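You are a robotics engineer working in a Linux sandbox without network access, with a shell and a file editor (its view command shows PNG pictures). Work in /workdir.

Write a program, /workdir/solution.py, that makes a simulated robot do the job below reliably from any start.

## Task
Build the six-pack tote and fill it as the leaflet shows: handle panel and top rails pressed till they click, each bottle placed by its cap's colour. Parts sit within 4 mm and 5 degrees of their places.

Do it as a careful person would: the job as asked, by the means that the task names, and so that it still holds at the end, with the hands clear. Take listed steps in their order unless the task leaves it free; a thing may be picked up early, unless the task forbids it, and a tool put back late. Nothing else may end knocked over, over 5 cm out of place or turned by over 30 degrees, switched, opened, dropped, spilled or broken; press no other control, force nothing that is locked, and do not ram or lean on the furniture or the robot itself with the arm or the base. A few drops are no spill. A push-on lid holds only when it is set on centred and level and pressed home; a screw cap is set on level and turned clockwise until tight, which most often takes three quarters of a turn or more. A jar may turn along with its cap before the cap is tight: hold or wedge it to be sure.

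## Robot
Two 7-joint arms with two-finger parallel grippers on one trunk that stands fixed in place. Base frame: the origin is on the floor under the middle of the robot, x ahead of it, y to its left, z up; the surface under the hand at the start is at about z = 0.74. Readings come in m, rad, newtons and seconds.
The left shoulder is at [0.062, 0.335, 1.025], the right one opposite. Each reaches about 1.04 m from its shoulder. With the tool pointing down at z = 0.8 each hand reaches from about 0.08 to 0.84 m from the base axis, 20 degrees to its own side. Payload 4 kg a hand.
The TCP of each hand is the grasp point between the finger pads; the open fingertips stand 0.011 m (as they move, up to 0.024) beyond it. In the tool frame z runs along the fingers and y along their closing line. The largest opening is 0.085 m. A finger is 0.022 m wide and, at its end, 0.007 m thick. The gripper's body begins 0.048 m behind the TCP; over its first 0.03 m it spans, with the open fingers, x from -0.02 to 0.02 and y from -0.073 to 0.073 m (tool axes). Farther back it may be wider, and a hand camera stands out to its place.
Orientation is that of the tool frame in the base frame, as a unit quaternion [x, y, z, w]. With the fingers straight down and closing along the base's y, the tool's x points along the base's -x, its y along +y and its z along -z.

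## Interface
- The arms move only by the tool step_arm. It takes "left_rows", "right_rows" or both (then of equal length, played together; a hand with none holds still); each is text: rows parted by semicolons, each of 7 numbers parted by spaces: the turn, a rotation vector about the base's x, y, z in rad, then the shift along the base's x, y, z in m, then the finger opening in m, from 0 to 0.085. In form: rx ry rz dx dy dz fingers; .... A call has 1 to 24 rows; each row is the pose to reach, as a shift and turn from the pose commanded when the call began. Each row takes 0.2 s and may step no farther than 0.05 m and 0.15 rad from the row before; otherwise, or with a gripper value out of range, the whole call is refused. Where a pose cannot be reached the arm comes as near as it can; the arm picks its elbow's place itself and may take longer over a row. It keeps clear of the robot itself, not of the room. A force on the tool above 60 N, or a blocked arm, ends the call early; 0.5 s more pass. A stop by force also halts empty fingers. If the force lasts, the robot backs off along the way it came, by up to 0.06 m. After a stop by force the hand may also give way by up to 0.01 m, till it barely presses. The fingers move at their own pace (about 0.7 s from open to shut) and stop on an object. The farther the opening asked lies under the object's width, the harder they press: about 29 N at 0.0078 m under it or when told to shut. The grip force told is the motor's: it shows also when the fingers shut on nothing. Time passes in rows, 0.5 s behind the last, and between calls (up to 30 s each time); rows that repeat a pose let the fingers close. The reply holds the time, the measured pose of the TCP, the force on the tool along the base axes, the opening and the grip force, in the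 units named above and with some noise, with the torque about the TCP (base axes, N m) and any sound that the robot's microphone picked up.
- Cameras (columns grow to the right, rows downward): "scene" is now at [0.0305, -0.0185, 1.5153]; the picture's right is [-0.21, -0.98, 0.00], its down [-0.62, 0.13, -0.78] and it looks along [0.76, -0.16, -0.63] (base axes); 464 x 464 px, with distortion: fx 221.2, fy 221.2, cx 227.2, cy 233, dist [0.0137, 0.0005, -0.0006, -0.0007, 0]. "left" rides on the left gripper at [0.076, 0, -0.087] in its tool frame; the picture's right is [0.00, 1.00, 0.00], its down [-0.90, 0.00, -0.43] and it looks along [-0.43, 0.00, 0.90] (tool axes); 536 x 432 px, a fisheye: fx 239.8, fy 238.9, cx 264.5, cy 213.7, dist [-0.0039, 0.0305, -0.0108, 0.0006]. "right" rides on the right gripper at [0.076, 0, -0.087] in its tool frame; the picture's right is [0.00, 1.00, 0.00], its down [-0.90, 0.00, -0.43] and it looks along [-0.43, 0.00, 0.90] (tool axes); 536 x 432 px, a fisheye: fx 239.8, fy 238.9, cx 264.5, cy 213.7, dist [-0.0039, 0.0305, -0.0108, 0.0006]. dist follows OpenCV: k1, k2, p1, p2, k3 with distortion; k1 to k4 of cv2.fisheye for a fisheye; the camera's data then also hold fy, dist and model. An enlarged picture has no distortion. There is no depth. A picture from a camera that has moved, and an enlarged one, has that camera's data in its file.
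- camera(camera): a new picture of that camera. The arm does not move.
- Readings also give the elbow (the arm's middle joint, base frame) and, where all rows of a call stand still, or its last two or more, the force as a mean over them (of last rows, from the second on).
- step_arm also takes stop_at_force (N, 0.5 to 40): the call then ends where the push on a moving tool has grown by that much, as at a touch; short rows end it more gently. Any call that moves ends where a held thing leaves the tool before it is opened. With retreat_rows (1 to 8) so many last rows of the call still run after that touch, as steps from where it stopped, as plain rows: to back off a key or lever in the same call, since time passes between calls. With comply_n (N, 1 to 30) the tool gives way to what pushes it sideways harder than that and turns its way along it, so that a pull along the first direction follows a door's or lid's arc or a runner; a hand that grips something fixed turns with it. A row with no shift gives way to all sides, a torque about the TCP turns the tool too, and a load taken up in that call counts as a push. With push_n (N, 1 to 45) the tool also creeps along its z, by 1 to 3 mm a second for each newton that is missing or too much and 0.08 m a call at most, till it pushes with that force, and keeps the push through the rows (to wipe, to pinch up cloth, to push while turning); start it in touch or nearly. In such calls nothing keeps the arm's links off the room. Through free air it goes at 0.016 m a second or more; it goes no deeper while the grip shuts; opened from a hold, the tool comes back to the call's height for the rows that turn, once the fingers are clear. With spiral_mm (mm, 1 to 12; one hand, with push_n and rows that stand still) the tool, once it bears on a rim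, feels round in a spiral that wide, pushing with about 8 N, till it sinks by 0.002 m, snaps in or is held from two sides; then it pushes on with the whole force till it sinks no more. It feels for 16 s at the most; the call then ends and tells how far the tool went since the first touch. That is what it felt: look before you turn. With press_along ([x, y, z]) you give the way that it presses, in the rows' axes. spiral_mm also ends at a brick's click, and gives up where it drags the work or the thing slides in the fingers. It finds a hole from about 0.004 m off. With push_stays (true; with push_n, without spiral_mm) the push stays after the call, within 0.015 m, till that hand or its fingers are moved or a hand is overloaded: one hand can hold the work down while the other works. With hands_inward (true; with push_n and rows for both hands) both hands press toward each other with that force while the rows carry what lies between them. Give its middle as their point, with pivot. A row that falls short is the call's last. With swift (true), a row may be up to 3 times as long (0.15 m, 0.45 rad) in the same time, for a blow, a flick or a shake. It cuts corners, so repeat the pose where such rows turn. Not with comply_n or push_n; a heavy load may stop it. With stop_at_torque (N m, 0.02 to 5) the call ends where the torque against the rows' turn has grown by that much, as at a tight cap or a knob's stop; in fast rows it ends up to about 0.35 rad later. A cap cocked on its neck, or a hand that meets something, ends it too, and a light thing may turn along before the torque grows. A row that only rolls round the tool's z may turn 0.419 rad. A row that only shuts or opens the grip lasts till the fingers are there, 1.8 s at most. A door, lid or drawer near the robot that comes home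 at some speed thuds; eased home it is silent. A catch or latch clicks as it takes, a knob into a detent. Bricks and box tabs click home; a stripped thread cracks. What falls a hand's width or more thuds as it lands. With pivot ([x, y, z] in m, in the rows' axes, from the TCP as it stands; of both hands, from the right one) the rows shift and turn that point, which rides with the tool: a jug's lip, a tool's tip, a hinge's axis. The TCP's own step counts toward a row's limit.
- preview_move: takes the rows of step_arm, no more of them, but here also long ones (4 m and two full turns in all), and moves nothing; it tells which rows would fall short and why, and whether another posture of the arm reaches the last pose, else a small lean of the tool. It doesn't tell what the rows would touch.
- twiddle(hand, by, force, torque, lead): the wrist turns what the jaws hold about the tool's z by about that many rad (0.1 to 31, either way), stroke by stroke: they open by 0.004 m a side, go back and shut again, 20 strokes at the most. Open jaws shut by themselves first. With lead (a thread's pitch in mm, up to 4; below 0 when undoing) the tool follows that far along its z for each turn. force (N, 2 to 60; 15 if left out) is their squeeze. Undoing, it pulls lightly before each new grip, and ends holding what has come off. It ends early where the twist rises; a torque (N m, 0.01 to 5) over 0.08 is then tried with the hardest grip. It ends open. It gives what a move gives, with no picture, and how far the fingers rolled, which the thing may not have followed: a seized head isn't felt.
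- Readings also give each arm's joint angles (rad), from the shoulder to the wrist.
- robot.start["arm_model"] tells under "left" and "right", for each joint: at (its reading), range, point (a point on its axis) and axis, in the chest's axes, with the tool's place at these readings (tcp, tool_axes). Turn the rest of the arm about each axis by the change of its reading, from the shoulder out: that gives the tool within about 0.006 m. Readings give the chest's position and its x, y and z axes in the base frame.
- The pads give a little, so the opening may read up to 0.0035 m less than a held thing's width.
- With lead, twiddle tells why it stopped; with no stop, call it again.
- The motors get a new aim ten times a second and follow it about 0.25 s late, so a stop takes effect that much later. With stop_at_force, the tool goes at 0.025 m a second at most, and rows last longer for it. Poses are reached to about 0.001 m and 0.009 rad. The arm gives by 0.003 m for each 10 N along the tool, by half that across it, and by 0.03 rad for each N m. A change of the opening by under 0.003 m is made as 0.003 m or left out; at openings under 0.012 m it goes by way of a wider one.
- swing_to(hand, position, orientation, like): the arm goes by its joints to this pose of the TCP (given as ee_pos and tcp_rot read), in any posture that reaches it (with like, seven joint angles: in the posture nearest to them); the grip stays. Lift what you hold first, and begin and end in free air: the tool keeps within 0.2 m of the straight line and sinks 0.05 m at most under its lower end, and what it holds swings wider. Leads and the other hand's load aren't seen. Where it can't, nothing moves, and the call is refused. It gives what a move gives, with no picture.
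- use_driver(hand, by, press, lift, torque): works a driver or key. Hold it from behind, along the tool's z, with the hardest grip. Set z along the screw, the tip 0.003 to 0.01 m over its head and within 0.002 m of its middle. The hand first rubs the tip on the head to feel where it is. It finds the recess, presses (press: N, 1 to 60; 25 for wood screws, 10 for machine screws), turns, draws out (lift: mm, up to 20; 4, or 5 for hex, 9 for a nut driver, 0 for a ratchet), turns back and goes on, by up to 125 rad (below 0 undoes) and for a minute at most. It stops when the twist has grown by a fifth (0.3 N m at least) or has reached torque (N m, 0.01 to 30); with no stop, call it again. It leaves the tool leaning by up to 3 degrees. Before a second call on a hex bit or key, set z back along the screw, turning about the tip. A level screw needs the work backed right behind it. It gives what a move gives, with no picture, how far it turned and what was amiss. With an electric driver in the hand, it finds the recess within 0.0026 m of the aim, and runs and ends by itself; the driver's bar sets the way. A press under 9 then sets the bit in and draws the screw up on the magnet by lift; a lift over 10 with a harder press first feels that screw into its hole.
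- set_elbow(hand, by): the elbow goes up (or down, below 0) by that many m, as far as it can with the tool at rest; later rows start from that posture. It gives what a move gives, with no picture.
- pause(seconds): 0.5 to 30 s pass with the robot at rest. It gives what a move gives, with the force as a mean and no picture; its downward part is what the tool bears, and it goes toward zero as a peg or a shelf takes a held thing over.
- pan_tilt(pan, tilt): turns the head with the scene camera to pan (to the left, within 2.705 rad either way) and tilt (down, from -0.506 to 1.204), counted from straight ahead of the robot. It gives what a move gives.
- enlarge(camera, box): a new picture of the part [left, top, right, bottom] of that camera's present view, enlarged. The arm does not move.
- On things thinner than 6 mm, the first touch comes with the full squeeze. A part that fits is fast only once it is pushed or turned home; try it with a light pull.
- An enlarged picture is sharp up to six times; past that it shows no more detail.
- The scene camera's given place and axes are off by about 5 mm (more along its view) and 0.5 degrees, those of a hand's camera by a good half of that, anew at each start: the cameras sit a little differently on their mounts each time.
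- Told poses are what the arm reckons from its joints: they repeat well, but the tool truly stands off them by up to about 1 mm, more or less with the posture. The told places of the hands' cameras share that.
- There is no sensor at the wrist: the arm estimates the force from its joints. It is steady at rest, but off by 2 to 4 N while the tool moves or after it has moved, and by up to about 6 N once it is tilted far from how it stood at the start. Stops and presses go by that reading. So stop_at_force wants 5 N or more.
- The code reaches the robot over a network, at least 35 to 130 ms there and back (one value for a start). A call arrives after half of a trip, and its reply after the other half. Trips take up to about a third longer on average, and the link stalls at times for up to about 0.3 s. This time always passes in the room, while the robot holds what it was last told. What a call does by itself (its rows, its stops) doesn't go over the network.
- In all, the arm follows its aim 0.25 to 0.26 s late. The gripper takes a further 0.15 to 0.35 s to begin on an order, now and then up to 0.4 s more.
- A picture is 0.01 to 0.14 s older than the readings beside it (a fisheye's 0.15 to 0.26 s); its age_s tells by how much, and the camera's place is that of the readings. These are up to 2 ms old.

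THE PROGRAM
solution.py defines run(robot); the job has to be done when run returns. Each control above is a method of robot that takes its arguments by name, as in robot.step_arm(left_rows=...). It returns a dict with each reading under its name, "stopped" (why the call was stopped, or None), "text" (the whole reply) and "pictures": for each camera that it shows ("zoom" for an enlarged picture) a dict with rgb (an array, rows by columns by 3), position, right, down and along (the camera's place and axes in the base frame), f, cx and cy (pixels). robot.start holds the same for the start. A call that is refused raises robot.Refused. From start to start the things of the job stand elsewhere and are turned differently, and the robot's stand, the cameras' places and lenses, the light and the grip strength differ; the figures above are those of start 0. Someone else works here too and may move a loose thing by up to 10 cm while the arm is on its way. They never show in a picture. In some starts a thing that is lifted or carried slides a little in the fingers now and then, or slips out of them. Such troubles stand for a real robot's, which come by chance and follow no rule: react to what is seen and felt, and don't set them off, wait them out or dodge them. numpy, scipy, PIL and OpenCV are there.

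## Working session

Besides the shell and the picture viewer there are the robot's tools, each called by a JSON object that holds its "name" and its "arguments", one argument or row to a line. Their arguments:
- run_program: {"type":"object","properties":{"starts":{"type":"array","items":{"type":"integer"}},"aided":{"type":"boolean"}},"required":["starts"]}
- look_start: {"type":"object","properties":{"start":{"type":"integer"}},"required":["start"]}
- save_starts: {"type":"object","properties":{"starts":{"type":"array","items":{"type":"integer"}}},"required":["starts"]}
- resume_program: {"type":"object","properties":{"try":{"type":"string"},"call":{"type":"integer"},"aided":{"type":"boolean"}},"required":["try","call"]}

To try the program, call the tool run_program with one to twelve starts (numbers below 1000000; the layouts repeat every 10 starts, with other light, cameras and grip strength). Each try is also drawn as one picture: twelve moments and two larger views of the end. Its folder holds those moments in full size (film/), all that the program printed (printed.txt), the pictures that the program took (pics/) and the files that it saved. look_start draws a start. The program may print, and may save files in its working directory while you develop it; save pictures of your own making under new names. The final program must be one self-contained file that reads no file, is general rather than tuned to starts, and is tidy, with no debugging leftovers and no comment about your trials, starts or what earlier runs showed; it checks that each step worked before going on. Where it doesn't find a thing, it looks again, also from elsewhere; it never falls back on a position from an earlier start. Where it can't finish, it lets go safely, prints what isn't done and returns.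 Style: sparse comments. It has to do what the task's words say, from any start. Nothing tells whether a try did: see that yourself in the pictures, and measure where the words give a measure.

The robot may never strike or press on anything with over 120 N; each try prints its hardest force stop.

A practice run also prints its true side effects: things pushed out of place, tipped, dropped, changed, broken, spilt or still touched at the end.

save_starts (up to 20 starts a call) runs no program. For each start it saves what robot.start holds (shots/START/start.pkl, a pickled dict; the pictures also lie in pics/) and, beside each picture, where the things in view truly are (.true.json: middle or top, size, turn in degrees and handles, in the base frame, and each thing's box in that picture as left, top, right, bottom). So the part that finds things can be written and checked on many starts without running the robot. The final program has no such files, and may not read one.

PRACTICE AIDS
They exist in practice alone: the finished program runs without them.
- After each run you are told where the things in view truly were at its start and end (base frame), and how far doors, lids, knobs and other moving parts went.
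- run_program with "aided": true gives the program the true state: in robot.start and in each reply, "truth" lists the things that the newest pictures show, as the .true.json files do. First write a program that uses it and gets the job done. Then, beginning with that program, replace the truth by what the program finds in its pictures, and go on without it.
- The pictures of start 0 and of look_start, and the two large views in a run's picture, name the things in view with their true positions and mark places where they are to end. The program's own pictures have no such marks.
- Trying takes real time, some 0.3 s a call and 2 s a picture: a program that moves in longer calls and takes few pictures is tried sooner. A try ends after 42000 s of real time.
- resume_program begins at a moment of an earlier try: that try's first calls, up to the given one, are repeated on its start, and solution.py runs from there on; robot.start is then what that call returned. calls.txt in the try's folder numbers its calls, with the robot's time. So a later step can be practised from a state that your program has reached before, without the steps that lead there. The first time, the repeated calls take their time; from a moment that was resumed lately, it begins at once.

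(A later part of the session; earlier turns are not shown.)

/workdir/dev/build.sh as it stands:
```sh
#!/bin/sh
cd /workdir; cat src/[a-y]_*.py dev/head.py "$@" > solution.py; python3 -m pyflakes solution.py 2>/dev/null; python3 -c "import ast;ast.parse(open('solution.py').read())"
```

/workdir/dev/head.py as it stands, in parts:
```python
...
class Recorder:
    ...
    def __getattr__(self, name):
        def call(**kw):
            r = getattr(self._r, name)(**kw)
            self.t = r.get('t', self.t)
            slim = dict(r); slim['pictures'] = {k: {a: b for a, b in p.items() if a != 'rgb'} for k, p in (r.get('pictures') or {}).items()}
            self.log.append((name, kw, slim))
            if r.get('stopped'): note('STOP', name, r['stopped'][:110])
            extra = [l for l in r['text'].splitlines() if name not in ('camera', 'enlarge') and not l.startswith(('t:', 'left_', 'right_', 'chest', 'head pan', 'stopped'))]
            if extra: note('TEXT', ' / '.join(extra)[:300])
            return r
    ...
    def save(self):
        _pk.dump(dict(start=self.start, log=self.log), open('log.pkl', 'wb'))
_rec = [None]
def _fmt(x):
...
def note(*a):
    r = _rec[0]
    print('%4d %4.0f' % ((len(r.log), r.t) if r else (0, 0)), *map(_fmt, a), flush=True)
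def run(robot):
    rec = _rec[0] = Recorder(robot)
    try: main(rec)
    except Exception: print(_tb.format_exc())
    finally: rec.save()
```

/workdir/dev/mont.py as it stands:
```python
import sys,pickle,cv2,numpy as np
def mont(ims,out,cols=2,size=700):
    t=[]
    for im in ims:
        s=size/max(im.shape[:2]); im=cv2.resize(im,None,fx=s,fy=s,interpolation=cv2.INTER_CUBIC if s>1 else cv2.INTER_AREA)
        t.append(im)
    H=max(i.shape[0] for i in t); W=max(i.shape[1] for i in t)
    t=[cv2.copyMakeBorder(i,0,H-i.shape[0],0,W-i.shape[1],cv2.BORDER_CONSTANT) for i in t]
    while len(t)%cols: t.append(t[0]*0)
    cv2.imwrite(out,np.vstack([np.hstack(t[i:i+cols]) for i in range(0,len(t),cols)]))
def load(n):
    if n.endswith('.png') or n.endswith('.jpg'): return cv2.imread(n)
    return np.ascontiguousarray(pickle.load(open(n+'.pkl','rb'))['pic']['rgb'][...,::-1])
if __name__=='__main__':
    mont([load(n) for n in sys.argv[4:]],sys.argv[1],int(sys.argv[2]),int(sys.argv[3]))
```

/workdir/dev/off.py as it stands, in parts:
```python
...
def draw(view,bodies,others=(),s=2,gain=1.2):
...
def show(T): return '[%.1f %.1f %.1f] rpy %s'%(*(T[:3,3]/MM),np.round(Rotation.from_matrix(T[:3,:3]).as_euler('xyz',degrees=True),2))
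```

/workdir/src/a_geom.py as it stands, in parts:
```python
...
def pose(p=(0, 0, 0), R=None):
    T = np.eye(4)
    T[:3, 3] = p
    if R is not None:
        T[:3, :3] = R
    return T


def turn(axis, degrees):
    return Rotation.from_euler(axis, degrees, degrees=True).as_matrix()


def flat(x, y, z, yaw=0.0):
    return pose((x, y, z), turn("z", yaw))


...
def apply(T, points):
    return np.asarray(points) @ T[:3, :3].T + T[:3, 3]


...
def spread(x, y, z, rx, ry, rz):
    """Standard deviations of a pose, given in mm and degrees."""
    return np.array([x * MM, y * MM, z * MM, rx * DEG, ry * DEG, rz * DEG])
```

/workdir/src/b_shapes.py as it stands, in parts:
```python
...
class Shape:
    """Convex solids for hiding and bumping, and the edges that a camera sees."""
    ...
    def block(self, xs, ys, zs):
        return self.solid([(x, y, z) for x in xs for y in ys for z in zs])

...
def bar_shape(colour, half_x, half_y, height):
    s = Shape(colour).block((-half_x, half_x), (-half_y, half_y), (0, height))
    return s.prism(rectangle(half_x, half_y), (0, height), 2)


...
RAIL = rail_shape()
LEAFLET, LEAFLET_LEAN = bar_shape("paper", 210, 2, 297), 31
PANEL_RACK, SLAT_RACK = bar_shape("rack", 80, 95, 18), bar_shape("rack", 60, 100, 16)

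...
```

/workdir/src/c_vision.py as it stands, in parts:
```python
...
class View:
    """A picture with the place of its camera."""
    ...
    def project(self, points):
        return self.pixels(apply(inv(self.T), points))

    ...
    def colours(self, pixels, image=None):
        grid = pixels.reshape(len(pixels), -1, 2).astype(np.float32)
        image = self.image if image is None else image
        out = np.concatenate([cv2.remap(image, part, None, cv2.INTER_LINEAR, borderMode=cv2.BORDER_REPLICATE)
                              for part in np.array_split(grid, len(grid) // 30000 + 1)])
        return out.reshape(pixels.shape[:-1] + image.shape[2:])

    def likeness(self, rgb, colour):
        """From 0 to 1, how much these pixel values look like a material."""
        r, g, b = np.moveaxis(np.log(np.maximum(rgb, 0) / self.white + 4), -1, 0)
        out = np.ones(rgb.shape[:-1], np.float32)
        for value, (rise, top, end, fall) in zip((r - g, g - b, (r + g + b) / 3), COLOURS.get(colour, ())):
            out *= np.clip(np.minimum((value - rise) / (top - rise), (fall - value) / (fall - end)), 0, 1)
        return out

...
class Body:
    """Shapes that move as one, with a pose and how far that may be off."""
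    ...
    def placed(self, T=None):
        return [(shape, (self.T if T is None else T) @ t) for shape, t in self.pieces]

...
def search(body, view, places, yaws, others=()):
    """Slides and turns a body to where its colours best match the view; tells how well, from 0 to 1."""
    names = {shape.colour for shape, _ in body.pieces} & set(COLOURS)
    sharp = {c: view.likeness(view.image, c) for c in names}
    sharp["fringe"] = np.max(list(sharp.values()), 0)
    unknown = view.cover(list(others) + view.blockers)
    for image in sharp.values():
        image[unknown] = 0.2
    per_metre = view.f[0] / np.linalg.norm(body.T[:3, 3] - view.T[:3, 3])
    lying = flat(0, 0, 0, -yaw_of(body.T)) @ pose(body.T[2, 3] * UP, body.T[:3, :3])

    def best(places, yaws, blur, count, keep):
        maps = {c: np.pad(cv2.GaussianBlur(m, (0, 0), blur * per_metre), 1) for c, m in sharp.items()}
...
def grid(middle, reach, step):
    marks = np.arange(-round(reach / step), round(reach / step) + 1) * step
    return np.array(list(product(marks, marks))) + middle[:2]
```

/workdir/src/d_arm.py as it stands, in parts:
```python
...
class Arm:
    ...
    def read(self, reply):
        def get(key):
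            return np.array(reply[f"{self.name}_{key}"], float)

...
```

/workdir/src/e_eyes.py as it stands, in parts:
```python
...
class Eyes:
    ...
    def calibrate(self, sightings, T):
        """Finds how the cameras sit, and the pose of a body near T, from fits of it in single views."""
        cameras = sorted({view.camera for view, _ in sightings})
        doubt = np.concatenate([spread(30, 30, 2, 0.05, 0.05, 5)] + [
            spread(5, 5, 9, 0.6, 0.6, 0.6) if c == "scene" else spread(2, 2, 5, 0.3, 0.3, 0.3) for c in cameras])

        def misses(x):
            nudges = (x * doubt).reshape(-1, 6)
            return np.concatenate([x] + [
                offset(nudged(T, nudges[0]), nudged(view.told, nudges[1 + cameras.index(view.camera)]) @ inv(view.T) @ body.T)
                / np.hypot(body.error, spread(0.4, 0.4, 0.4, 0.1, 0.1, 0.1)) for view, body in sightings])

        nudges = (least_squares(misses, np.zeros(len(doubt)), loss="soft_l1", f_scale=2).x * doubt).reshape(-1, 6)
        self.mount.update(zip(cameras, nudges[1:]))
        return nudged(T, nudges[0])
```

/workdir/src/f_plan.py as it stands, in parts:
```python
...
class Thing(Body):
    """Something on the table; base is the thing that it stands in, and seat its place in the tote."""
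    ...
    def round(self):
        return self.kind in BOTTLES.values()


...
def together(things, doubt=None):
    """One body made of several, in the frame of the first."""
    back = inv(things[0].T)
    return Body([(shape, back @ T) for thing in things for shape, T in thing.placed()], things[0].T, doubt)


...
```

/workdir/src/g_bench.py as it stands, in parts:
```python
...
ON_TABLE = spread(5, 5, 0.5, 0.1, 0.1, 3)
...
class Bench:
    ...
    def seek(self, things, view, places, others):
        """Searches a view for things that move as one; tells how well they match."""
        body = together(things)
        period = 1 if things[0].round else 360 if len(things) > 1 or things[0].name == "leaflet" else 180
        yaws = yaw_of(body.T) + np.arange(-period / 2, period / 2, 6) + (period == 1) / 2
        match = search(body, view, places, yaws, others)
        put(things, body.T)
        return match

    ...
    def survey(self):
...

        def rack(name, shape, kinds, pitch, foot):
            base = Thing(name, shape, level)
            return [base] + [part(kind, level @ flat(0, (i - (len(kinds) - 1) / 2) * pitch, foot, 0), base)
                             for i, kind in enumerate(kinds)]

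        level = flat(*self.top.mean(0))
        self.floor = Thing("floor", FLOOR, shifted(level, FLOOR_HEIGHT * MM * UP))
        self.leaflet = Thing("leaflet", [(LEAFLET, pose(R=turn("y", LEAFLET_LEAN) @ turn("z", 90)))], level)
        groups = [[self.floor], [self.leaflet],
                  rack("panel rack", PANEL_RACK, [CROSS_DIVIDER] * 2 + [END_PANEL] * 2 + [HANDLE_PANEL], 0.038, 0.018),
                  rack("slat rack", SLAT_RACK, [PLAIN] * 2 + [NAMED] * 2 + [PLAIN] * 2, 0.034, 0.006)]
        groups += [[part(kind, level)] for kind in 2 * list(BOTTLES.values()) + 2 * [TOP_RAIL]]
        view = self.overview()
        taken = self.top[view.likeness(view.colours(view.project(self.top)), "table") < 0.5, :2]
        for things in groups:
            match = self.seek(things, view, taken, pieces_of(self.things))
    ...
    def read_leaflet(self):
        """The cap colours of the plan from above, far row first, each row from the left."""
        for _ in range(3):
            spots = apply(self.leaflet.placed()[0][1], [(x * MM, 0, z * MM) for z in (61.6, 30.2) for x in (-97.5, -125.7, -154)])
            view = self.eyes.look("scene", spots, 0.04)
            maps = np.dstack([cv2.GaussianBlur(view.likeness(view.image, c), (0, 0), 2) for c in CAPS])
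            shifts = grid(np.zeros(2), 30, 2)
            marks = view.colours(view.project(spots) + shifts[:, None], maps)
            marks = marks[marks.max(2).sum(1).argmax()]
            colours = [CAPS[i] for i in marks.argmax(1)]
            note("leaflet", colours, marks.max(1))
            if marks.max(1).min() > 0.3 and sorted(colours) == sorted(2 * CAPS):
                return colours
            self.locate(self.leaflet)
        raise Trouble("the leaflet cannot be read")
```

{"name": "run_program", "arguments": {
  "starts": [27,24]
}}

```text
start 27: the program ran to its end; ended at 75 s after 54 calls; force stops 0; side effects: none; picture: runs/008_start27/film.png
truly, at the start (base frame, m): tote floor middle [0.747, -0.148, 0.748], turned -95.0 degrees; end panel middle [0.674, 0.111, 0.806], turned -75.0 degrees; cross divider middle [0.693, 0.037, 0.787], turned 15.0 degrees; end panel middle [0.664, 0.148, 0.806], turned -75.0 degrees; cross divider middle [0.683, 0.074, 0.787], turned 15.0 degrees; plain slat middle [0.794, -0.349, 0.762], turned -21.0 degrees; plain slat middle [0.782, -0.381, 0.762], turned -21.0 degrees; name slat middle [0.77, -0.413, 0.762], turned -21.0 degrees; name slat middle [0.758, -0.445, 0.762], turned -21.0 degrees; plain slat middle [0.746, -0.477, 0.762], turned -21.0 degrees; plain slat middle [0.733, -0.508, 0.762], turned -21.0 degrees; yellow-capped bottle middle [0.614, 0.316, 0.853], turned 98.0 degrees; red-capped bottle middle [0.7, 0.289, 0.853], turned -102.0 degrees; blue-capped bottle middle [0.909, 0.249, 0.853], turned -120.0 degrees; yellow-capped bottle middle [0.708, -0.612, 0.853], turned -80.0 degrees; red-capped bottle middle [0.938, -0.55, 0.853], turned -44.0 degrees
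truly, at the end (base frame, m): tote floor middle [0.747, -0.148, 0.748], turned -95.0 degrees; end panel middle [0.674, 0.111, 0.806], turned -75.0 degrees; cross divider middle [0.693, 0.037, 0.787], turned 15.0 degrees; end panel middle [0.664, 0.148, 0.806], turned -75.0 degrees; cross divider middle [0.683, 0.074, 0.787], turned 15.0 degrees; plain slat middle [0.794, -0.349, 0.762], turned -21.0 degrees; plain slat middle [0.782, -0.381, 0.762], turned -21.0 degrees; name slat middle [0.77, -0.413, 0.762], turned -21.0 degrees; name slat middle [0.758, -0.445, 0.762], turned -21.0 degrees; plain slat middle [0.746, -0.477, 0.762], turned -21.0 degrees; plain slat middle [0.733, -0.508, 0.762], turned -21.0 degrees; yellow-capped bottle middle [0.614, 0.316, 0.853], turned 98.0 degrees; red-capped bottle middle [0.7, 0.289, 0.853], turned -102.0 degrees; blue-capped bottle middle [0.909, 0.249, 0.853], turned -120.0 degrees; yellow-capped bottle middle [0.708, -0.612, 0.853], turned -80.0 degrees; red-capped bottle middle [0.938, -0.55, 0.853], turned -44.0 degrees
00 0.00]
   8   25 found yellow-capped bottle 0.71 [732.0 -630.0 740.0|0.00 0.00 0.00]
   8   25 found red-capped bottle 0.66 [711.0 286.0 740.0|0.00 0.00 0.00]
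   8   25 found blue-capped bottle 0.54 [932.0 248.0 740.0|0.00 0.00 0.00]
   8   25 found top rail 0.74 [618.0 -218.0 740.0|0.00 0.00 -85.35]
   8   25 found top rail 0.66 [958.0 -125.0 740.0|0.00 0.00 -75.45]
   9   25 sight scene 1.00 300 [753.9 -155.3 761.1|-0.34 -0.38 -5.16]
  10   37 TEXT left joints allow a turn about the tool's z of: [4.887, -1.571]
  11   39 TEXT left joints allow a turn about the tool's z of: [4.887, -1.222]
  12   39 sight left 0.95 257 [746.4 -148.3 761.3|0.27 -0.53 -5.94]
  13   44 TEXT left joints allow a turn about the tool's z of: [2.094, -4.189]
  14   44 sight left 1.00 204 [748.8 -150.6 761.8|-0.14 0.19 -5.45]
  15   48 TEXT left joints allow a turn about the tool's z of: [3.665, -2.618]
  16   48 sight left 1.00 231 [750.8 -148.5 761.1|-0.26 0.02 -5.56]
  17   53 TEXT left joints allow a turn about the tool's z of: [4.014, -2.967]
  18   57 TEXT right joints allow a turn about the tool's z of: [5.411, -5.934]
  19   57 sight right 1.00 254 [742.2 -145.2 760.1|-0.13 -0.03 -5.25]
  20   61 TEXT right joints allow a turn about the tool's z of: [1.745, -4.363]
  21   61 sight right 1.00 226 [745.4 -150.1 762.8|0.11 -0.11 -5.24]
  22   65 TEXT right joints allow a turn about the tool's z of: [0.524, -5.934]
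  23   65 sight right 1.00 231 [745.5 -144.5 763.4|-0.14 0.02 -5.29]
  24   69 TEXT right joints allow a turn about the tool's z of: [1.047, -5.934]
  24   69 calibrated [747.7 -148.0 755.4|0.00 0.00 -5.43] [-3.78  1.51 -1.15 -0.4  -0.1   0.39] [ 3.   -2.59  7.11  0.   -0.    0.17] [ 0.76  0.55  5.89 -0.27 -0.   -0.19]
  28   69 unsure leaflet
  43   69 leaflet ['yellow', 'yellow', 'yellow', 'yellow', 'yellow', 'yellow'] [0.   0.   0.   0.17 0.12 0.11]
  47   69 leaflet ['yellow', 'yellow', 'yellow', 'yellow', 'yellow', 'yellow'] [0.   0.   0.   0.17 0.11 0.12]
  51   69 leaflet ['yellow', 'yellow', 'yellow', 'yellow', 'yellow', 'yellow'] [0.   0.   0.   0.16 0.12 0.1 ]
Traceback (most recent call last):
  File "solution.py", line 1231, in run
    try: main(rec)
         ~~~~^^^^^
  File "solution.py", line 1235, in main
    b = Bench(robot); b.survey(); b.read_leaflet()
                                  ~~~~~~~~~~~~~~^^
  File "solution.py", line 1198, in read_leaflet
    raise Trouble("the leaflet cannot be read")
<run_path>.Trouble: the leaflet cannot be read

start 24: the program ran to its end; ended at 81 s after 51 calls; force stops 0; side effects: none; picture: runs/008_start24/film.png
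truly, at the start (base frame, m): tote floor middle [0.74, -0.194, 0.748], turned -94.0 degrees; end panel middle [0.619, 0.063, 0.806], turned -92.0 degrees; cross divider middle [0.617, -0.013, 0.787], turned -2.0 degrees; end panel middle [0.62, 0.101, 0.806], turned -92.0 degrees; cross divider middle [0.618, 0.025, 0.787], turned -2.0 degrees; plain slat middle [0.692, -0.356, 0.762], turned 2.0 degrees; plain slat middle [0.693, -0.39, 0.762], turned 2.0 degrees; name slat middle [0.694, -0.424, 0.762], turned 2.0 degrees; name slat middle [0.695, -0.458, 0.762], turned 2.0 degrees; plain slat middle [0.696, -0.492, 0.762], turned 2.0 degrees; plain slat middle [0.697, -0.526, 0.762], turned 2.0 degrees; yellow-capped bottle middle [0.595, 0.276, 0.853], turned -117.0 degrees; red-capped bottle middle [0.689, 0.307, 0.853], turned -100.0 degrees; blue-capped bottle middle [0.804, 0.237, 0.853], turned 63.0 degrees; yellow-capped bottle middle [0.621, -0.591, 0.853], turned -89.0 degrees; red-capped bottle middle [0.904, -0.666, 0.853], turned 40.0 degrees
truly, at the end (base frame, m): tote floor middle [0.74, -0.194, 0.748], turned -94.0 degrees; end panel middle [0.619, 0.063, 0.806], turned -92.0 degrees; cross divider middle [0.617, -0.013, 0.787], turned -2.0 degrees; end panel middle [0.62, 0.101, 0.806], turned -92.0 degrees; cross divider middle [0.618, 0.025, 0.787], turned -2.0 degrees; plain slat middle [0.692, -0.356, 0.762], turned 2.0 degrees; plain slat middle [0.693, -0.39, 0.762], turned 2.0 degrees; name slat middle [0.694, -0.424, 0.762], turned 2.0 degrees; name slat middle [0.695, -0.458, 0.762], turned 2.0 degrees; plain slat middle [0.696, -0.492, 0.762], turned 2.0 degrees; plain slat middle [0.697, -0.526, 0.762], turned 2.0 degrees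; yellow-capped bottle middle [0.595, 0.276, 0.853], turned -117.0 degrees; red-capped bottle middle [0.689, 0.307, 0.853], turned -100.0 degrees; blue-capped bottle middle [0.804, 0.237, 0.853], turned 63.0 degrees; yellow-capped bottle middle [0.621, -0.591, 0.853], turned -89.0 degrees; red-capped bottle middle [0.904, -0.666, 0.853], turned 40.0 degrees
740.0|0.00 0.00 0.00]
   8   27 found red-capped bottle 0.43 [705.0 299.0 740.0|0.00 0.00 0.00]
   8   27 found blue-capped bottle 0.57 [660.0 -737.0 740.0|0.00 0.00 0.00]
   8   27 found top rail 0.79 [587.0 -220.0 740.0|0.00 0.00 66.30]
   8   27 found top rail 0.71 [927.0 -221.0 740.0|0.00 0.00 65.70]
   9   27 sight scene 1.00 246 [753.1 -205.4 753.8|-0.39 -0.12 -4.41]
  10   40 TEXT left joints allow a turn about the tool's z of: [5.061, -1.396]
  11   43 TEXT left joints allow a turn about the tool's z of: [4.712, -1.222]
  12   43 sight left 1.00 231 [739.8 -192.0 754.0|0.12 -0.00 -4.50]
  13   48 TEXT left joints allow a turn about the tool's z of: [2.094, -4.014]
  14   48 sight left 1.00 197 [741.7 -193.5 753.4|0.21 0.13 -4.42]
  15   51 TEXT left joints allow a turn about the tool's z of: [3.665, -2.443]
  16   51 sight left 1.00 226 [741.0 -191.8 754.4|0.00 0.02 -4.13]
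  17   55 TEXT left joints allow a turn about the tool's z of: [4.712, -2.443]
  18   58 TEXT left joints allow a turn about the tool's z of: [4.014, -2.967]
  19   62 TEXT right joints allow a turn about the tool's z of: [5.411, -5.76]
  20   62 sight right 0.98 255 [734.8 -195.6 761.3|-0.07 0.08 -4.24]
  21   66 TEXT right joints allow a turn about the tool's z of: [1.745, -4.363]
  22   66 sight right 1.00 226 [742.1 -193.8 762.5|0.23 -0.07 -4.27]
  23   70 TEXT right joints allow a turn about the tool's z of: [0.524, -5.934]
  24   70 sight right 1.00 231 [741.9 -194.6 763.0|0.05 -0.09 -4.10]
  25   74 TEXT right joints allow a turn about the tool's z of: [1.047, -5.934]
  25   74 calibrated [740.0 -193.3 753.5|0.00 0.00 -4.36] [ -2.9    4.86 -10.85  -0.27  -0.35   0.25] [-1.82 -1.28  9.19 -0.03 -0.07  0.15] [ 1.72  0.12  0.53 -0.01 -0.05  0.04]
  29   74 unsure leaflet
  40   74 leaflet ['yellow', 'yellow', 'yellow', 'yellow', 'red', 'blue'] [0.   0.   0.   0.72 0.94 0.45]
  44   74 leaflet ['yellow', 'yellow', 'yellow', 'yellow', 'red', 'blue'] [0.   0.   0.   0.73 0.94 0.46]
  48   74 leaflet ['yellow', 'yellow', 'yellow', 'yellow', 'red', 'blue'] [0.   0.   0.   0.74 0.95 0.44]
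Traceback (most recent call last):
  File "solution.py", line 1231, in run
    try: main(rec)
         ~~~~^^^^^
  File "solution.py", line 1235, in main
    b = Bench(robot); b.survey(); b.read_leaflet()
                                  ~~~~~~~~~~~~~~^^
  File "solution.py", line 1198, in read_leaflet
    raise Trouble("the leaflet cannot be read")
<run_path>.Trouble: the leaflet cannot be read
```

```bash
cd /workdir; python3 - <<'E'
s=open('dev/head.py').read()
s=s.replace("    print('%4d %4.0f' % ((len(r.log), r.t) if r else (0, 0)), *map(_fmt, a), flush=True)","    print('%4d %4.0f' % ((len(r.log), r.t) if r else (0, 0)), *map(_fmt, a), file=_out[0], flush=True)")
s=s.replace("_rec = [None]","_rec, _out = [None], [None]")
s=s.replace("    rec = _rec[0] = Recorder(robot)\n","    rec = _rec[0] = Recorder(robot); _out[0] = open('notes.txt', 'w')\n")
s=s.replace("print(_tb.format_exc())","note(_tb.format_exc()); print(_tb.format_exc()[-200:])")
s=s.replace("'chest', 'head pan', 'stopped'","'chest', 'head pan', 'stopped', 'left joints allow', 'right joints allow'")
s=s.replace("    finally: rec.save()","    finally: rec.save(); _out[0].close()")
open('dev/head.py','w').write(s)
E
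cat > dev/rep.py <<'E'
# replay harness: exec(open('dev/rep.py').read()); robot=Replay('runs/..'); then call job code
exec(open('/workdir/dev/off.py').read())
exec(open('/workdir/dev/head.py').read())
import os
class Done(BaseException): pass
class Replay:
    class Refused(Exception): pass
    def __init__(self,folder,upto=1e9):
        d=pickle.load(open(folder+'/log.pkl','rb')); self.start,self.all=d['start'],d['log']; self.log=[]; self.t=0; self.upto=upto
        self.files=[f for f in sorted(glob.glob(folder+'/pics/*.png'),key=lambda f:int(os.path.basename(f).split('_')[0])) if not os.path.basename(f).startswith('000')]
        k=0; self.file_of={}
        for i,(n,kw,r) in enumerate(self.all):
            for c in r['pictures']:
                self.file_of[i,c]=self.files[k] if k<len(self.files) else None; k+=1
        _rec[0]=self
    def pic(self,i):
        c,p=list(self.all[i][2]['pictures'].items())[0]; return dict(p,rgb=cv2.imread(self.file_of[i,c])[...,::-1].copy())
    def __getattr__(self,name):
        def call(**kw):
            i=len(self.log)
            if i>=min(len(self.all),self.upto): raise Done()
            n,k,r=self.all[i]
            if n!=name: print('DIVERGED at',i,n,name); raise Done()
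            self.log.append(n); self.t=r.get('t',self.t); r=dict(r); r['pictures']={c:self.pic(i) for c in r['pictures']}
            return r
        return call
FITS=[]
_fit=fit
def fit(views,bodies,others=(),*a,**k):
    pre=[b.T.copy() for b in bodies]; vpre=[v.T.copy() for v in views]; r=_fit(views,bodies,others,*a,**k)
    FITS.append(dict(call=len(_rec[0].log),views=views,bodies=[Body(b.pieces,b.T,b.doubt) for b in bodies],pre=pre,vpre=vpre,others=list(others),a=a,k=k,support=[(round(float(b.support),2),b.seen) for b in bodies])); del FITS[:-14]
    return r
def drawfit(f,s=2):
    return [draw(v,f['bodies'],f['others'],s,1/v.white.mean()) for v in f['views']]
E
cat > /tmp/r1.py <<'E'
exec(open('dev/rep.py').read())
robot=Replay('runs/008_start27',29)
try: b=Bench(robot); b.survey(); b.read_leaflet()
except Done: pass
for f in FITS[-4:]: print(f['call'],f['support'],show(f['pre'][0]),show(f['bodies'][0].T))
mont([i for f in FITS[-3:] for i in drawfit(f)],'/tmp/m.png',3,640)
E
python3 /tmp/r1.py | grep -v -e sight -e bottle
```

```text
   8   25 found floor 0.95 [761.0 -156.0 756.0|0.00 0.00 -6.30]
   8   25 found leaflet 0.47 [1132.0 -226.0 740.0|0.00 0.00 5.40]
   8   25 found panel rack 0.77 [683.0 106.0 740.0|0.00 0.00 13.95]
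   8   25 found slat rack 0.67 [779.0 -441.0 740.0|0.00 0.00 -21.45]
   8   25 found top rail 0.74 [618.0 -218.0 740.0|0.00 0.00 -85.35]
   8   25 found top rail 0.66 [958.0 -125.0 740.0|0.00 0.00 -75.45]
  24   69 calibrated [747.7 -148.0 755.4|0.00 0.00 -5.43] [-3.78  1.51 -1.15 -0.4  -0.1   0.39] [ 3.   -2.59  7.11  0.   -0.    0.17] [ 0.76  0.55  5.89 -0.27 -0.   -0.19]
  28   69 unsure leaflet
25 [(1.0, 260)] [747.7 -148.0 755.4] rpy [ 0.    0.   -5.43] [748.2 -147.8 755.2] rpy [ 0.01 -0.01 -5.37]
26 [(0.19, 197)] [1125.5 -219.7 739.4] rpy [0.   0.   5.22] [1121.2 -213.9 739.2] rpy [-0.   -0.    6.76]
28 [(0.21, 199)] [1125.5 -236.7 739.4] rpy [ 0.    0.   14.07] [1129.7 -238.2 739.4] rpy [ 0.01 -0.   16.71]
29 [(0.86, 834)] [677.6 113.7 739.4] rpy [ 0.    0.   13.77] [675.0 111.8 739.7] rpy [-0.01 -0.01 14.37]
```

View /tmp/m.png

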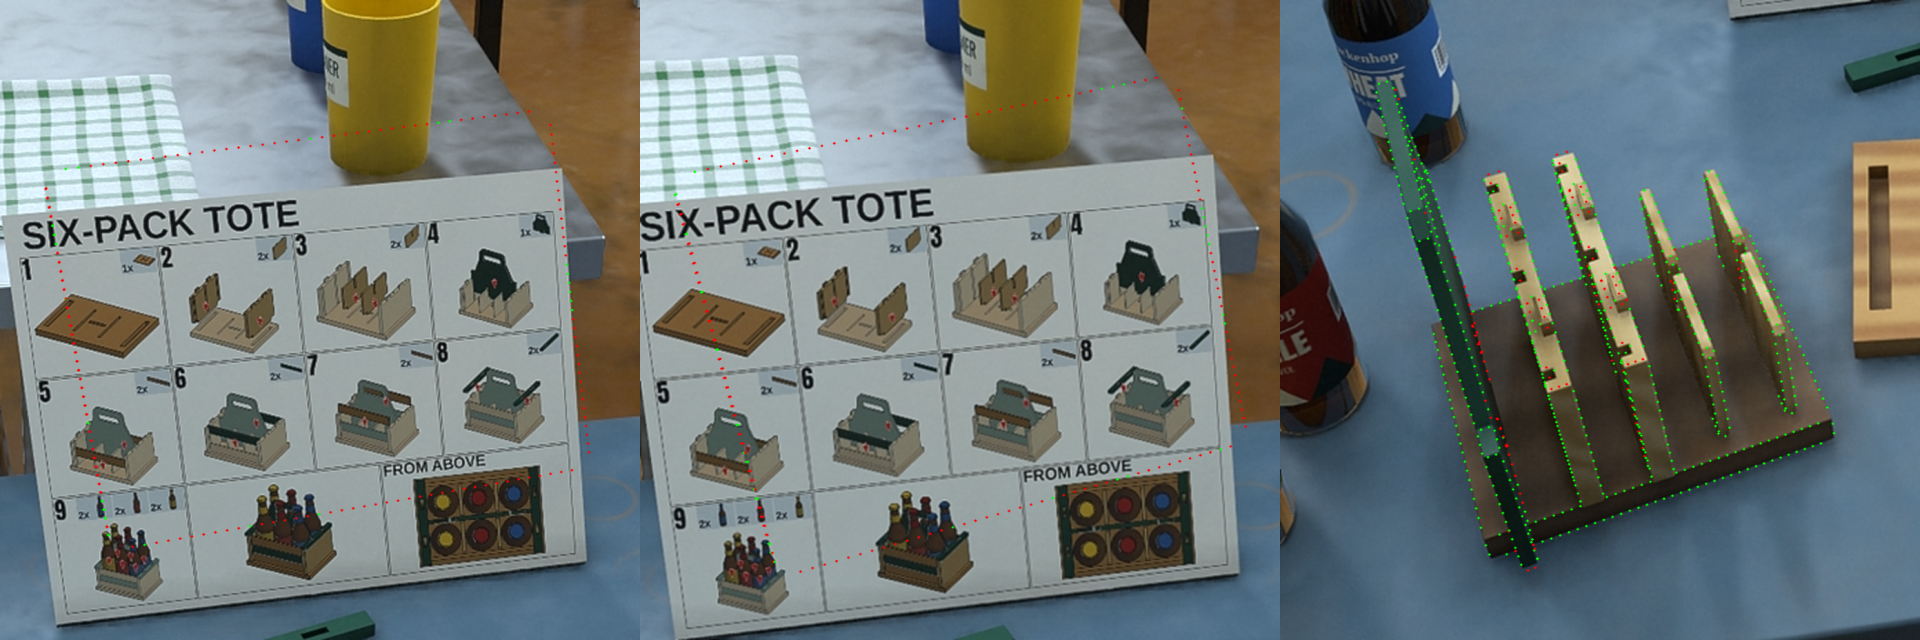

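```bash
cd /workdir; python3 - <<'E'
s=open('src/b_shapes.py').read()
s=s.replace('''LEAFLET, LEAFLET_LEAN = bar_shape("paper", 210, 2, 297), 31
''','''LEANING = pose(R=turn("y", 31) @ turn("z", 90))
LEAFLET = [(bar_shape("paper", 210, 2, 297), LEANING)]
LEAFLET_FOOT = [(bar_shape("paper", 210, 2, 50), LEANING), (Shape("table").block((-30, 60), (-250, 250), (-1, 0)), np.eye(4))]
''')
open('src/b_shapes.py','w').write(s)
s=open('src/g_bench.py').read()
s=s.replace('''Thing("leaflet", [(LEAFLET, pose(R=turn("y", LEAFLET_LEAN) @ turn("z", 90)))], level)''','''Thing("leaflet", LEAFLET, level)''')
s=s.replace('''        body = together(things)
        period = 1 if things[0].round else 360 if len(things) > 1 or things[0].name == "leaflet" else 180
''','''        body = Body(LEAFLET_FOOT, things[0].T) if things[0].pieces is LEAFLET else together(things)
        period = 1 if things[0].round else 360 if len(things) > 1 else 180
''')
s=s.replace("apply(self.leaflet.placed()[0][1],","apply(self.leaflet.T @ LEANING,")
open('src/g_bench.py','w').write(s)
s=open('src/e_eyes.py').read()
s=s.replace("spread(30, 30, 2, 0.05","spread(30, 30, 0.6, 0.05")
open('src/e_eyes.py','w').write(s)
E
cat > /tmp/r1.py <<'E'
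exec(open('dev/off.py').read())
for s in range(10,20):
    d=pickle.load(open(f'runs/007_start{s}/survey.pkl','rb'))['log']
    v=View(d['table']['pic'],'scene')
    P=grid(np.array([.8,-.15]),.75,.012); P=P[(P[:,0]>.4)&(P[:,0]<1.15)]
    rgb=v.colours(v.project(np.c_[P,np.full(len(P),.74)])); t=np.median(rgb[rgb[:,2]>rgb[:,0]*1.05],0); v.white=t/[96,118,127]
    tab=v.likeness(rgb,'table')>.5; hull=cv2.convexHull(P[tab].astype(np.float32))
    on=np.array([cv2.pointPolygonTest(hull,tuple(map(float,p)),True)>.01 for p in P]); busy=P[on&~tab]
    b=Body(LEAFLET_FOOT,flat(.8,0,.74)); sc=search(b,v,busy,np.arange(-90,90,6)); T=b.T
    b=Body(LEAFLET,b.T,ON_TABLE); fit([v],[b],reach=(12,4,1.5)); print(s,round(sc,2),show(T),show(b.T),b.support)
E
python3 /tmp/r1.py; dev/build.sh dev/ex6.py
```

```text
10 0.56 [997.0 -681.0 740.0] rpy [ 0.   0.  77.1] [997.0 -681.0 740.0] rpy [-0.   0.  77.1] 0.0059282165
11 0.56 [984.0 -635.0 740.0] rpy [ 0.   0.  78.9] [984.0 -635.0 740.0] rpy [ 0.    0.   78.92] 0.0077302707
12 0.5 [1004.0 -594.0 740.0] rpy [ 0.   0.  85.8] [1004.0 -594.0 740.0] rpy [ 0.   -0.   85.81] 0.021641424
13 0.55 [967.0 -616.0 740.0] rpy [ 0.   0.  81.6] [967.0 -616.1 740.0] rpy [ 0.   -0.   81.67] 0.038931184
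14 0.56 [962.0 -634.0 740.0] rpy [ 0.    0.   81.15] [962.0 -634.0 740.0] rpy [ 0.    0.   81.22] 0.06135124
15 0.42 [1076.0 -590.0 740.0] rpy [ 0.   0.  77.4] [1076.0 -589.5 740.0] rpy [-0.    0.   76.78] 0.012022486
16 0.44 [973.0 -566.0 740.0] rpy [ 0.    0.   88.35] [972.9 -566.9 740.0] rpy [ 0.   -0.   89.61] 0.06242623
17 0.46 [1012.0 198.0 740.0] rpy [  0.    0.  -89.4] [1011.9 194.8 740.0] rpy [ -0.     0.01 -90.87] 0.08592898
18 0.44 [722.0 -695.0 740.0] rpy [ 0.    0.   70.05] [721.9 -695.2 740.0] rpy [-0.    0.   69.73] 0.062040046
19 0.57 [981.0 -677.0 740.0] rpy [ 0.    0.   77.55] [981.0 -677.0 740.0] rpy [ 0.   -0.   77.55] 0.0052959085
```

{"name": "run_program", "arguments": {
  "starts": [27,24]
}}

```text
start 27: the program ran to its end; ended at 25 s after 8 calls; force stops 0; side effects: none; picture: runs/009_start27/film.png
truly, at the start (base frame, m): tote floor middle [0.747, -0.148, 0.748], turned -95.0 degrees; end panel middle [0.674, 0.111, 0.806], turned -75.0 degrees; cross divider middle [0.693, 0.037, 0.787], turned 15.0 degrees; end panel middle [0.664, 0.148, 0.806], turned -75.0 degrees; cross divider middle [0.683, 0.074, 0.787], turned 15.0 degrees; plain slat middle [0.794, -0.349, 0.762], turned -21.0 degrees; plain slat middle [0.782, -0.381, 0.762], turned -21.0 degrees; name slat middle [0.77, -0.413, 0.762], turned -21.0 degrees; name slat middle [0.758, -0.445, 0.762], turned -21.0 degrees; plain slat middle [0.746, -0.477, 0.762], turned -21.0 degrees; plain slat middle [0.733, -0.508, 0.762], turned -21.0 degrees; yellow-capped bottle middle [0.614, 0.316, 0.853], turned 98.0 degrees; red-capped bottle middle [0.7, 0.289, 0.853], turned -102.0 degrees; blue-capped bottle middle [0.909, 0.249, 0.853], turned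 -120.0 degrees; yellow-capped bottle middle [0.708, -0.612, 0.853], turned -80.0 degrees; red-capped bottle middle [0.938, -0.55, 0.853], turned -44.0 degrees
truly, at the end (base frame, m): tote floor middle [0.747, -0.148, 0.748], turned -95.0 degrees; end panel middle [0.674, 0.111, 0.806], turned -75.0 degrees; cross divider middle [0.693, 0.037, 0.787], turned 15.0 degrees; end panel middle [0.664, 0.148, 0.806], turned -75.0 degrees; cross divider middle [0.683, 0.074, 0.787], turned 15.0 degrees; plain slat middle [0.794, -0.349, 0.762], turned -21.0 degrees; plain slat middle [0.782, -0.381, 0.762], turned -21.0 degrees; name slat middle [0.77, -0.413, 0.762], turned -21.0 degrees; name slat middle [0.758, -0.445, 0.762], turned -21.0 degrees; plain slat middle [0.746, -0.477, 0.762], turned -21.0 degrees; plain slat middle [0.733, -0.508, 0.762], turned -21.0 degrees; yellow-capped bottle middle [0.614, 0.316, 0.853], turned 98.0 degrees; red-capped bottle middle [0.7, 0.289, 0.853], turned -102.0 degrees; blue-capped bottle middle [0.909, 0.249, 0.853], turned -120.0 degrees; yellow-capped bottle middle [0.708, -0.612, 0.853], turned -80.0 degrees; red-capped bottle middle [0.938, -0.55, 0.853], turned -44.0 degrees
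let()
                      ~~~~~~~~^^
  File "solution.py", line 1141, in survey
    raise Trouble(f"a {things[0].name} is not to be seen")
<run_path>.Trouble: a blue-capped bottle is not to be seen

start 24: the program ran to its end; ended at 80 s after 51 calls; force stops 0; side effects: none; picture: runs/009_start24/film.png
truly, at the start (base frame, m): tote floor middle [0.74, -0.194, 0.748], turned -94.0 degrees; end panel middle [0.619, 0.063, 0.806], turned -92.0 degrees; cross divider middle [0.617, -0.013, 0.787], turned -2.0 degrees; end panel middle [0.62, 0.101, 0.806], turned -92.0 degrees; cross divider middle [0.618, 0.025, 0.787], turned -2.0 degrees; plain slat middle [0.692, -0.356, 0.762], turned 2.0 degrees; plain slat middle [0.693, -0.39, 0.762], turned 2.0 degrees; name slat middle [0.694, -0.424, 0.762], turned 2.0 degrees; name slat middle [0.695, -0.458, 0.762], turned 2.0 degrees; plain slat middle [0.696, -0.492, 0.762], turned 2.0 degrees; plain slat middle [0.697, -0.526, 0.762], turned 2.0 degrees; yellow-capped bottle middle [0.595, 0.276, 0.853], turned -117.0 degrees; red-capped bottle middle [0.689, 0.307, 0.853], turned -100.0 degrees; blue-capped bottle middle [0.804, 0.237, 0.853], turned 63.0 degrees; yellow-capped bottle middle [0.621, -0.591, 0.853], turned -89.0 degrees; red-capped bottle middle [0.904, -0.666, 0.853], turned 40.0 degrees
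truly, at the end (base frame, m): tote floor middle [0.74, -0.194, 0.748], turned -94.0 degrees; end panel middle [0.619, 0.063, 0.806], turned -92.0 degrees; cross divider middle [0.617, -0.013, 0.787], turned -2.0 degrees; end panel middle [0.62, 0.101, 0.806], turned -92.0 degrees; cross divider middle [0.618, 0.025, 0.787], turned -2.0 degrees; plain slat middle [0.692, -0.356, 0.762], turned 2.0 degrees; plain slat middle [0.693, -0.39, 0.762], turned 2.0 degrees; name slat middle [0.694, -0.424, 0.762], turned 2.0 degrees; name slat middle [0.695, -0.458, 0.762], turned 2.0 degrees; plain slat middle [0.696, -0.492, 0.762], turned 2.0 degrees; plain slat middle [0.697, -0.526, 0.762], turned 2.0 degrees; yellow-capped bottle middle [0.595, 0.276, 0.853], turned -117.0 degrees; red-capped bottle middle [0.689, 0.307, 0.853], turned -100.0 degrees; blue-capped bottle middle [0.804, 0.237, 0.853], turned 63.0 degrees; yellow-capped bottle middle [0.621, -0.591, 0.853], turned -89.0 degrees; red-capped bottle middle [0.904, -0.666, 0.853], turned 40.0 degrees
et()
                                  ~~~~~~~~~~~~~~^^
  File "solution.py", line 1200, in read_leaflet
    raise Trouble("the leaflet cannot be read")
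<run_path>.Trouble: the leaflet cannot be read
```

```bash
cd /workdir; for s in 27 24; do grep -v -e found -e sight runs/009_start$s/notes.txt | cut -c1-200; done
```

```text
   8   25 Traceback (most recent call last):
  File "solution.py", line 1233, in run
    try: main(rec)
         ~~~~^^^^^
  File "solution.py", line 1237, in main
    b = Bench(robot); b.survey(); b.read_leaflet()
                      ~~~~~~~~^^
  File "solution.py", line 1141, in survey
    raise Trouble(f"a {things[0].name} is not to be seen")
<run_path>.Trouble: a blue-capped bottle is not to be seen

  25   73 calibrated [739.8 -193.6 755.0|0.00 0.00 -4.50] [ -3.84   4.05 -11.84  -0.25  -0.28   0.34] [-1.77 -1.18  7.73 -0.02 -0.06  0.26] [ 1.74 -0.42 -0.79 -0.05 -0.02  0.06]
  29   73 unsure leaflet
  40   73 leaflet ['yellow', 'yellow', 'yellow', 'yellow', 'yellow', 'yellow'] [0.13 0.23 0.2  0.   0.   0.16]
  44   73 leaflet ['yellow', 'yellow', 'yellow', 'yellow', 'yellow', 'yellow'] [0.08 0.21 0.24 0.   0.   0.2 ]
  48   73 leaflet ['yellow', 'yellow', 'yellow', 'yellow', 'yellow', 'yellow'] [0.12 0.25 0.2  0.   0.   0.17]
  51   73 Traceback (most recent call last):
  File "solution.py", line 1233, in run
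    try: main(rec)
         ~~~~^^^^^
  File "solution.py", line 1237, in main
    b = Bench(robot); b.survey(); b.read_leaflet()
                                  ~~~~~~~~~~~~~~^^
  File "solution.py", line 1200, in read_leaflet
    raise Trouble("the leaflet cannot be read")
<run_path>.Trouble: the leaflet cannot be read
```

```bash
cd /workdir; python3 - <<'E'
s=open('src/b_shapes.py').read()
s=s.replace('''Shape("table").block((-30, 60), (-250, 250), (-1, 0))''','''Shape("table").block((-35, 0), (-210, 210), (-1, 0))''')
open('src/b_shapes.py','w').write(s)
s=open('src/c_vision.py').read()
s=s.replace('''np.max(list(sharp.values()), 0)''','''np.max([sharp[c] for c in names - {"table"}], 0)''')
open('src/c_vision.py','w').write(s)
E
python3 /tmp/r1.py; dev/build.sh dev/ex6.py
```

```text
10 0.64 [1047.0 -366.0 740.0] rpy [ 0.    0.   73.65] [1047.6 -365.0 740.0] rpy [-0.    0.   72.48] 0.31425247
11 0.71 [1077.0 -308.0 740.0] rpy [ 0.    0.   74.85] [1075.1 -310.3 740.0] rpy [-0.    0.   75.41] 0.4017345
12 0.65 [1054.0 147.0 740.0] rpy [  0.    0.  -80.7] [1054.0 147.4 740.0] rpy [ -0.     0.01 -81.15] 0.38968134
13 0.68 [1061.0 -307.0 740.0] rpy [ 0.   0.  74.7] [1058.7 -307.1 740.0] rpy [-0.    0.01 76.7 ] 0.42777497
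14 0.66 [1023.0 -315.0 740.0] rpy [ 0.   0.  96.6] [1023.3 -316.8 740.0] rpy [ 0.   -0.   97.65] 0.19216383
15 0.64 [1060.0 -338.0 740.0] rpy [ 0.    0.   74.25] [1057.5 -341.3 740.0] rpy [-0.   0.  76.1] 0.30028343
16 0.63 [1073.0 -251.0 740.0] rpy [ 0.   0.  76.2] [1073.1 -250.0 740.0] rpy [-0.    0.   77.04] 0.3349414
17 0.65 [1059.0 -387.0 740.0] rpy [ 0.  0. 72.] [1057.9 -391.7 740.0] rpy [ 0.01 -0.01 72.3 ] 0.33016783
18 0.84 [994.0 -414.0 740.0] rpy [ 0.  0. 93.] [993.9 -413.2 740.0] rpy [-0.    0.   92.16] 0.17863435
19 0.64 [984.0 -34.0 740.0] rpy [0. 0. 0.] [987.6 -40.6 740.1] rpy [-0.01 -0.    0.37] 0.85700524
```

```bash
cd /workdir; sed -i 's/np.arange(-90,90,6)/np.arange(-42,42,6)/' /tmp/r1.py; python3 /tmp/r1.py; python3 - <<'E'
s=open('src/g_bench.py').read()
s=s.replace("period = 1 if things[0].round else 360 if len(things) > 1 else 180","period = 1 if things[0].round else 360 if len(things) > 1 else 84 if body.pieces is LEAFLET_FOOT else 180")
open('src/g_bench.py','w').write(s)
E
dev/build.sh dev/ex6.py
```

```text
10 0.62 [1023.0 -155.0 740.0] rpy [ 0.    0.   -0.45] [1025.6 -154.6 740.2] rpy [-0.01 -0.01 -0.86] 0.8601813
11 0.6 [983.0 4.0 740.0] rpy [  0.    0.  -16.2] [987.2 0.2 740.1] rpy [ -0.    -0.   -13.96] 0.37203377
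12 0.66 [988.0 -68.0 740.0] rpy [0.  0.  3.9] [993.4 -68.8 740.1] rpy [-0.   -0.    5.88] 0.81556
13 0.65 [974.0 -73.0 740.0] rpy [ 0.    0.   -8.25] [976.2 -75.5 740.1] rpy [-0.   -0.   -9.44] 0.9230769
14 0.65 [990.0 -59.0 740.0] rpy [0.  0.  0.9] [995.8 -60.2 740.2] rpy [-0.01 -0.01  1.82] 0.86440676
15 0.65 [982.0 -111.0 740.0] rpy [ 0.    0.   -4.95] [983.7 -111.2 740.2] rpy [-0.   -0.01 -3.3 ] 0.84
16 0.62 [970.0 -27.0 740.0] rpy [ 0.   0.  -1.2] [970.6 -24.9 740.1] rpy [ 0.   -0.01 -1.06] 0.869306
17 0.63 [1010.0 -184.0 740.0] rpy [0.   0.   3.75] [1013.8 -181.3 740.0] rpy [ 0.01 -0.    2.61] 0.736112
18 0.66 [948.0 -102.0 740.0] rpy [0.   0.   3.45] [950.5 -100.4 740.2] rpy [-0.01 -0.01  3.31] 0.7275657
19 0.67 [987.0 -42.0 740.0] rpy [0.  0.  0.6] [988.6 -42.0 740.1] rpy [-0.01 -0.01  0.94] 0.8627451
```

{"name": "run_program", "arguments": {
  "starts": [27,24]
}}

```text
start 27: the program ran to its end; ended at 99 s after 60 calls; force stops 0; side effects: none; picture: runs/010_start27/film.png
truly, at the start (base frame, m): tote floor middle [0.747, -0.148, 0.748], turned -95.0 degrees; end panel middle [0.674, 0.111, 0.806], turned -75.0 degrees; cross divider middle [0.693, 0.037, 0.787], turned 15.0 degrees; end panel middle [0.664, 0.148, 0.806], turned -75.0 degrees; cross divider middle [0.683, 0.074, 0.787], turned 15.0 degrees; plain slat middle [0.794, -0.349, 0.762], turned -21.0 degrees; plain slat middle [0.782, -0.381, 0.762], turned -21.0 degrees; name slat middle [0.77, -0.413, 0.762], turned -21.0 degrees; name slat middle [0.758, -0.445, 0.762], turned -21.0 degrees; plain slat middle [0.746, -0.477, 0.762], turned -21.0 degrees; plain slat middle [0.733, -0.508, 0.762], turned -21.0 degrees; yellow-capped bottle middle [0.614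, 0.316, 0.853], turned 98.0 degrees; red-capped bottle middle [0.7, 0.289, 0.853], turned -102.0 degrees; blue-capped bottle middle [0.909, 0.249, 0.853], turned -120.0 degrees; yellow-capped bottle middle [0.708, -0.612, 0.853], turned -80.0 degrees; red-capped bottle middle [0.938, -0.55, 0.853], turned -44.0 degrees
truly, at the end (base frame, m): tote floor middle [0.747, -0.148, 0.748], turned -95.0 degrees; end panel middle [0.674, 0.111, 0.806], turned -75.0 degrees; cross divider middle [0.693, 0.037, 0.787], turned 15.0 degrees; end panel middle [0.664, 0.148, 0.806], turned -75.0 degrees; cross divider middle [0.683, 0.074, 0.787], turned 15.0 degrees; plain slat middle [0.794, -0.349, 0.762], turned -21.0 degrees; plain slat middle [0.782, -0.381, 0.762], turned -21.0 degrees; name slat middle [0.77, -0.413, 0.762], turned -21.0 degrees; name slat middle [0.758, -0.445, 0.762], turned -21.0 degrees; plain slat middle [0.746, -0.477, 0.762], turned -21.0 degrees; plain slat middle [0.733, -0.508, 0.762], turned -21.0 degrees; yellow-capped bottle middle [0.614, 0.316, 0.853], turned 98.0 degrees; red-capped bottle middle [0.7, 0.289, 0.853], turned -102.0 degrees; blue-capped bottle middle [0.909, 0.249, 0.853], turned -120.0 degrees; yellow-capped bottle middle [0.708, -0.612, 0.853], turned -80.0 degrees; red-capped bottle middle [0.938, -0.55, 0.853], turned -44.0 degrees
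st)
    ~~~~~~~~~~~^^^^^^^^^^^^^^^
  File "solution.py", line 1057, in travel
    raise Trouble(f"the {arm.name} arm did not arrive: {stopped}")
<run_path>.Trouble: the right arm did not arrive: None

start 24: the program ran to its end; ended at 90 s after 49 calls; force stops 0; side effects: none; picture: runs/010_start24/film.png
truly, at the start (base frame, m): tote floor middle [0.74, -0.194, 0.748], turned -94.0 degrees; end panel middle [0.619, 0.063, 0.806], turned -92.0 degrees; cross divider middle [0.617, -0.013, 0.787], turned -2.0 degrees; end panel middle [0.62, 0.101, 0.806], turned -92.0 degrees; cross divider middle [0.618, 0.025, 0.787], turned -2.0 degrees; plain slat middle [0.692, -0.356, 0.762], turned 2.0 degrees; plain slat middle [0.693, -0.39, 0.762], turned 2.0 degrees; name slat middle [0.694, -0.424, 0.762], turned 2.0 degrees; name slat middle [0.695, -0.458, 0.762], turned 2.0 degrees; plain slat middle [0.696, -0.492, 0.762], turned 2.0 degrees; plain slat middle [0.697, -0.526, 0.762], turned 2.0 degrees; yellow-capped bottle middle [0.595, 0.276, 0.853], turned -117.0 degrees; red-capped bottle middle [0.689, 0.307, 0.853], turned -100.0 degrees; blue-capped bottle middle [0.804, 0.237, 0.853], turned 63.0 degrees; yellow-capped bottle middle [0.621, -0.591, 0.853], turned -89.0 degrees; red-capped bottle middle [0.904, -0.666, 0.853], turned 40.0 degrees
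truly, at the end (base frame, m): tote floor middle [0.74, -0.194, 0.748], turned -94.0 degrees; end panel middle [0.619, 0.063, 0.806], turned -92.0 degrees; cross divider middle [0.617, -0.013, 0.787], turned -2.0 degrees; end panel middle [0.62, 0.101, 0.806], turned -92.0 degrees; cross divider middle [0.618, 0.025, 0.787], turned -2.0 degrees; plain slat middle [0.692, -0.356, 0.762], turned 2.0 degrees; plain slat middle [0.693, -0.39, 0.762], turned 2.0 degrees; name slat middle [0.694, -0.424, 0.762], turned 2.0 degrees; name slat middle [0.695, -0.458, 0.762], turned 2.0 degrees; plain slat middle [0.696, -0.492, 0.762], turned 2.0 degrees; plain slat middle [0.697, -0.526, 0.762], turned 2.0 degrees; yellow-capped bottle middle [0.595, 0.276, 0.853], turned -117.0 degrees; red-capped bottle middle [0.689, 0.307, 0.853], turned -100.0 degrees; blue-capped bottle middle [0.804, 0.237, 0.853], turned 63.0 degrees; yellow-capped bottle middle [0.621, -0.591, 0.853], turned -89.0 degrees; red-capped bottle middle [0.904, -0.666, 0.853], turned 40.0 degrees
^^^^^^^^^^^^^^^^^^^^^^^^^^
  File "solution.py", line 1057, in travel
    raise Trouble(f"the {arm.name} arm did not arrive: {stopped}")
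<run_path>.Trouble: the right arm did not arrive: out of reach
```

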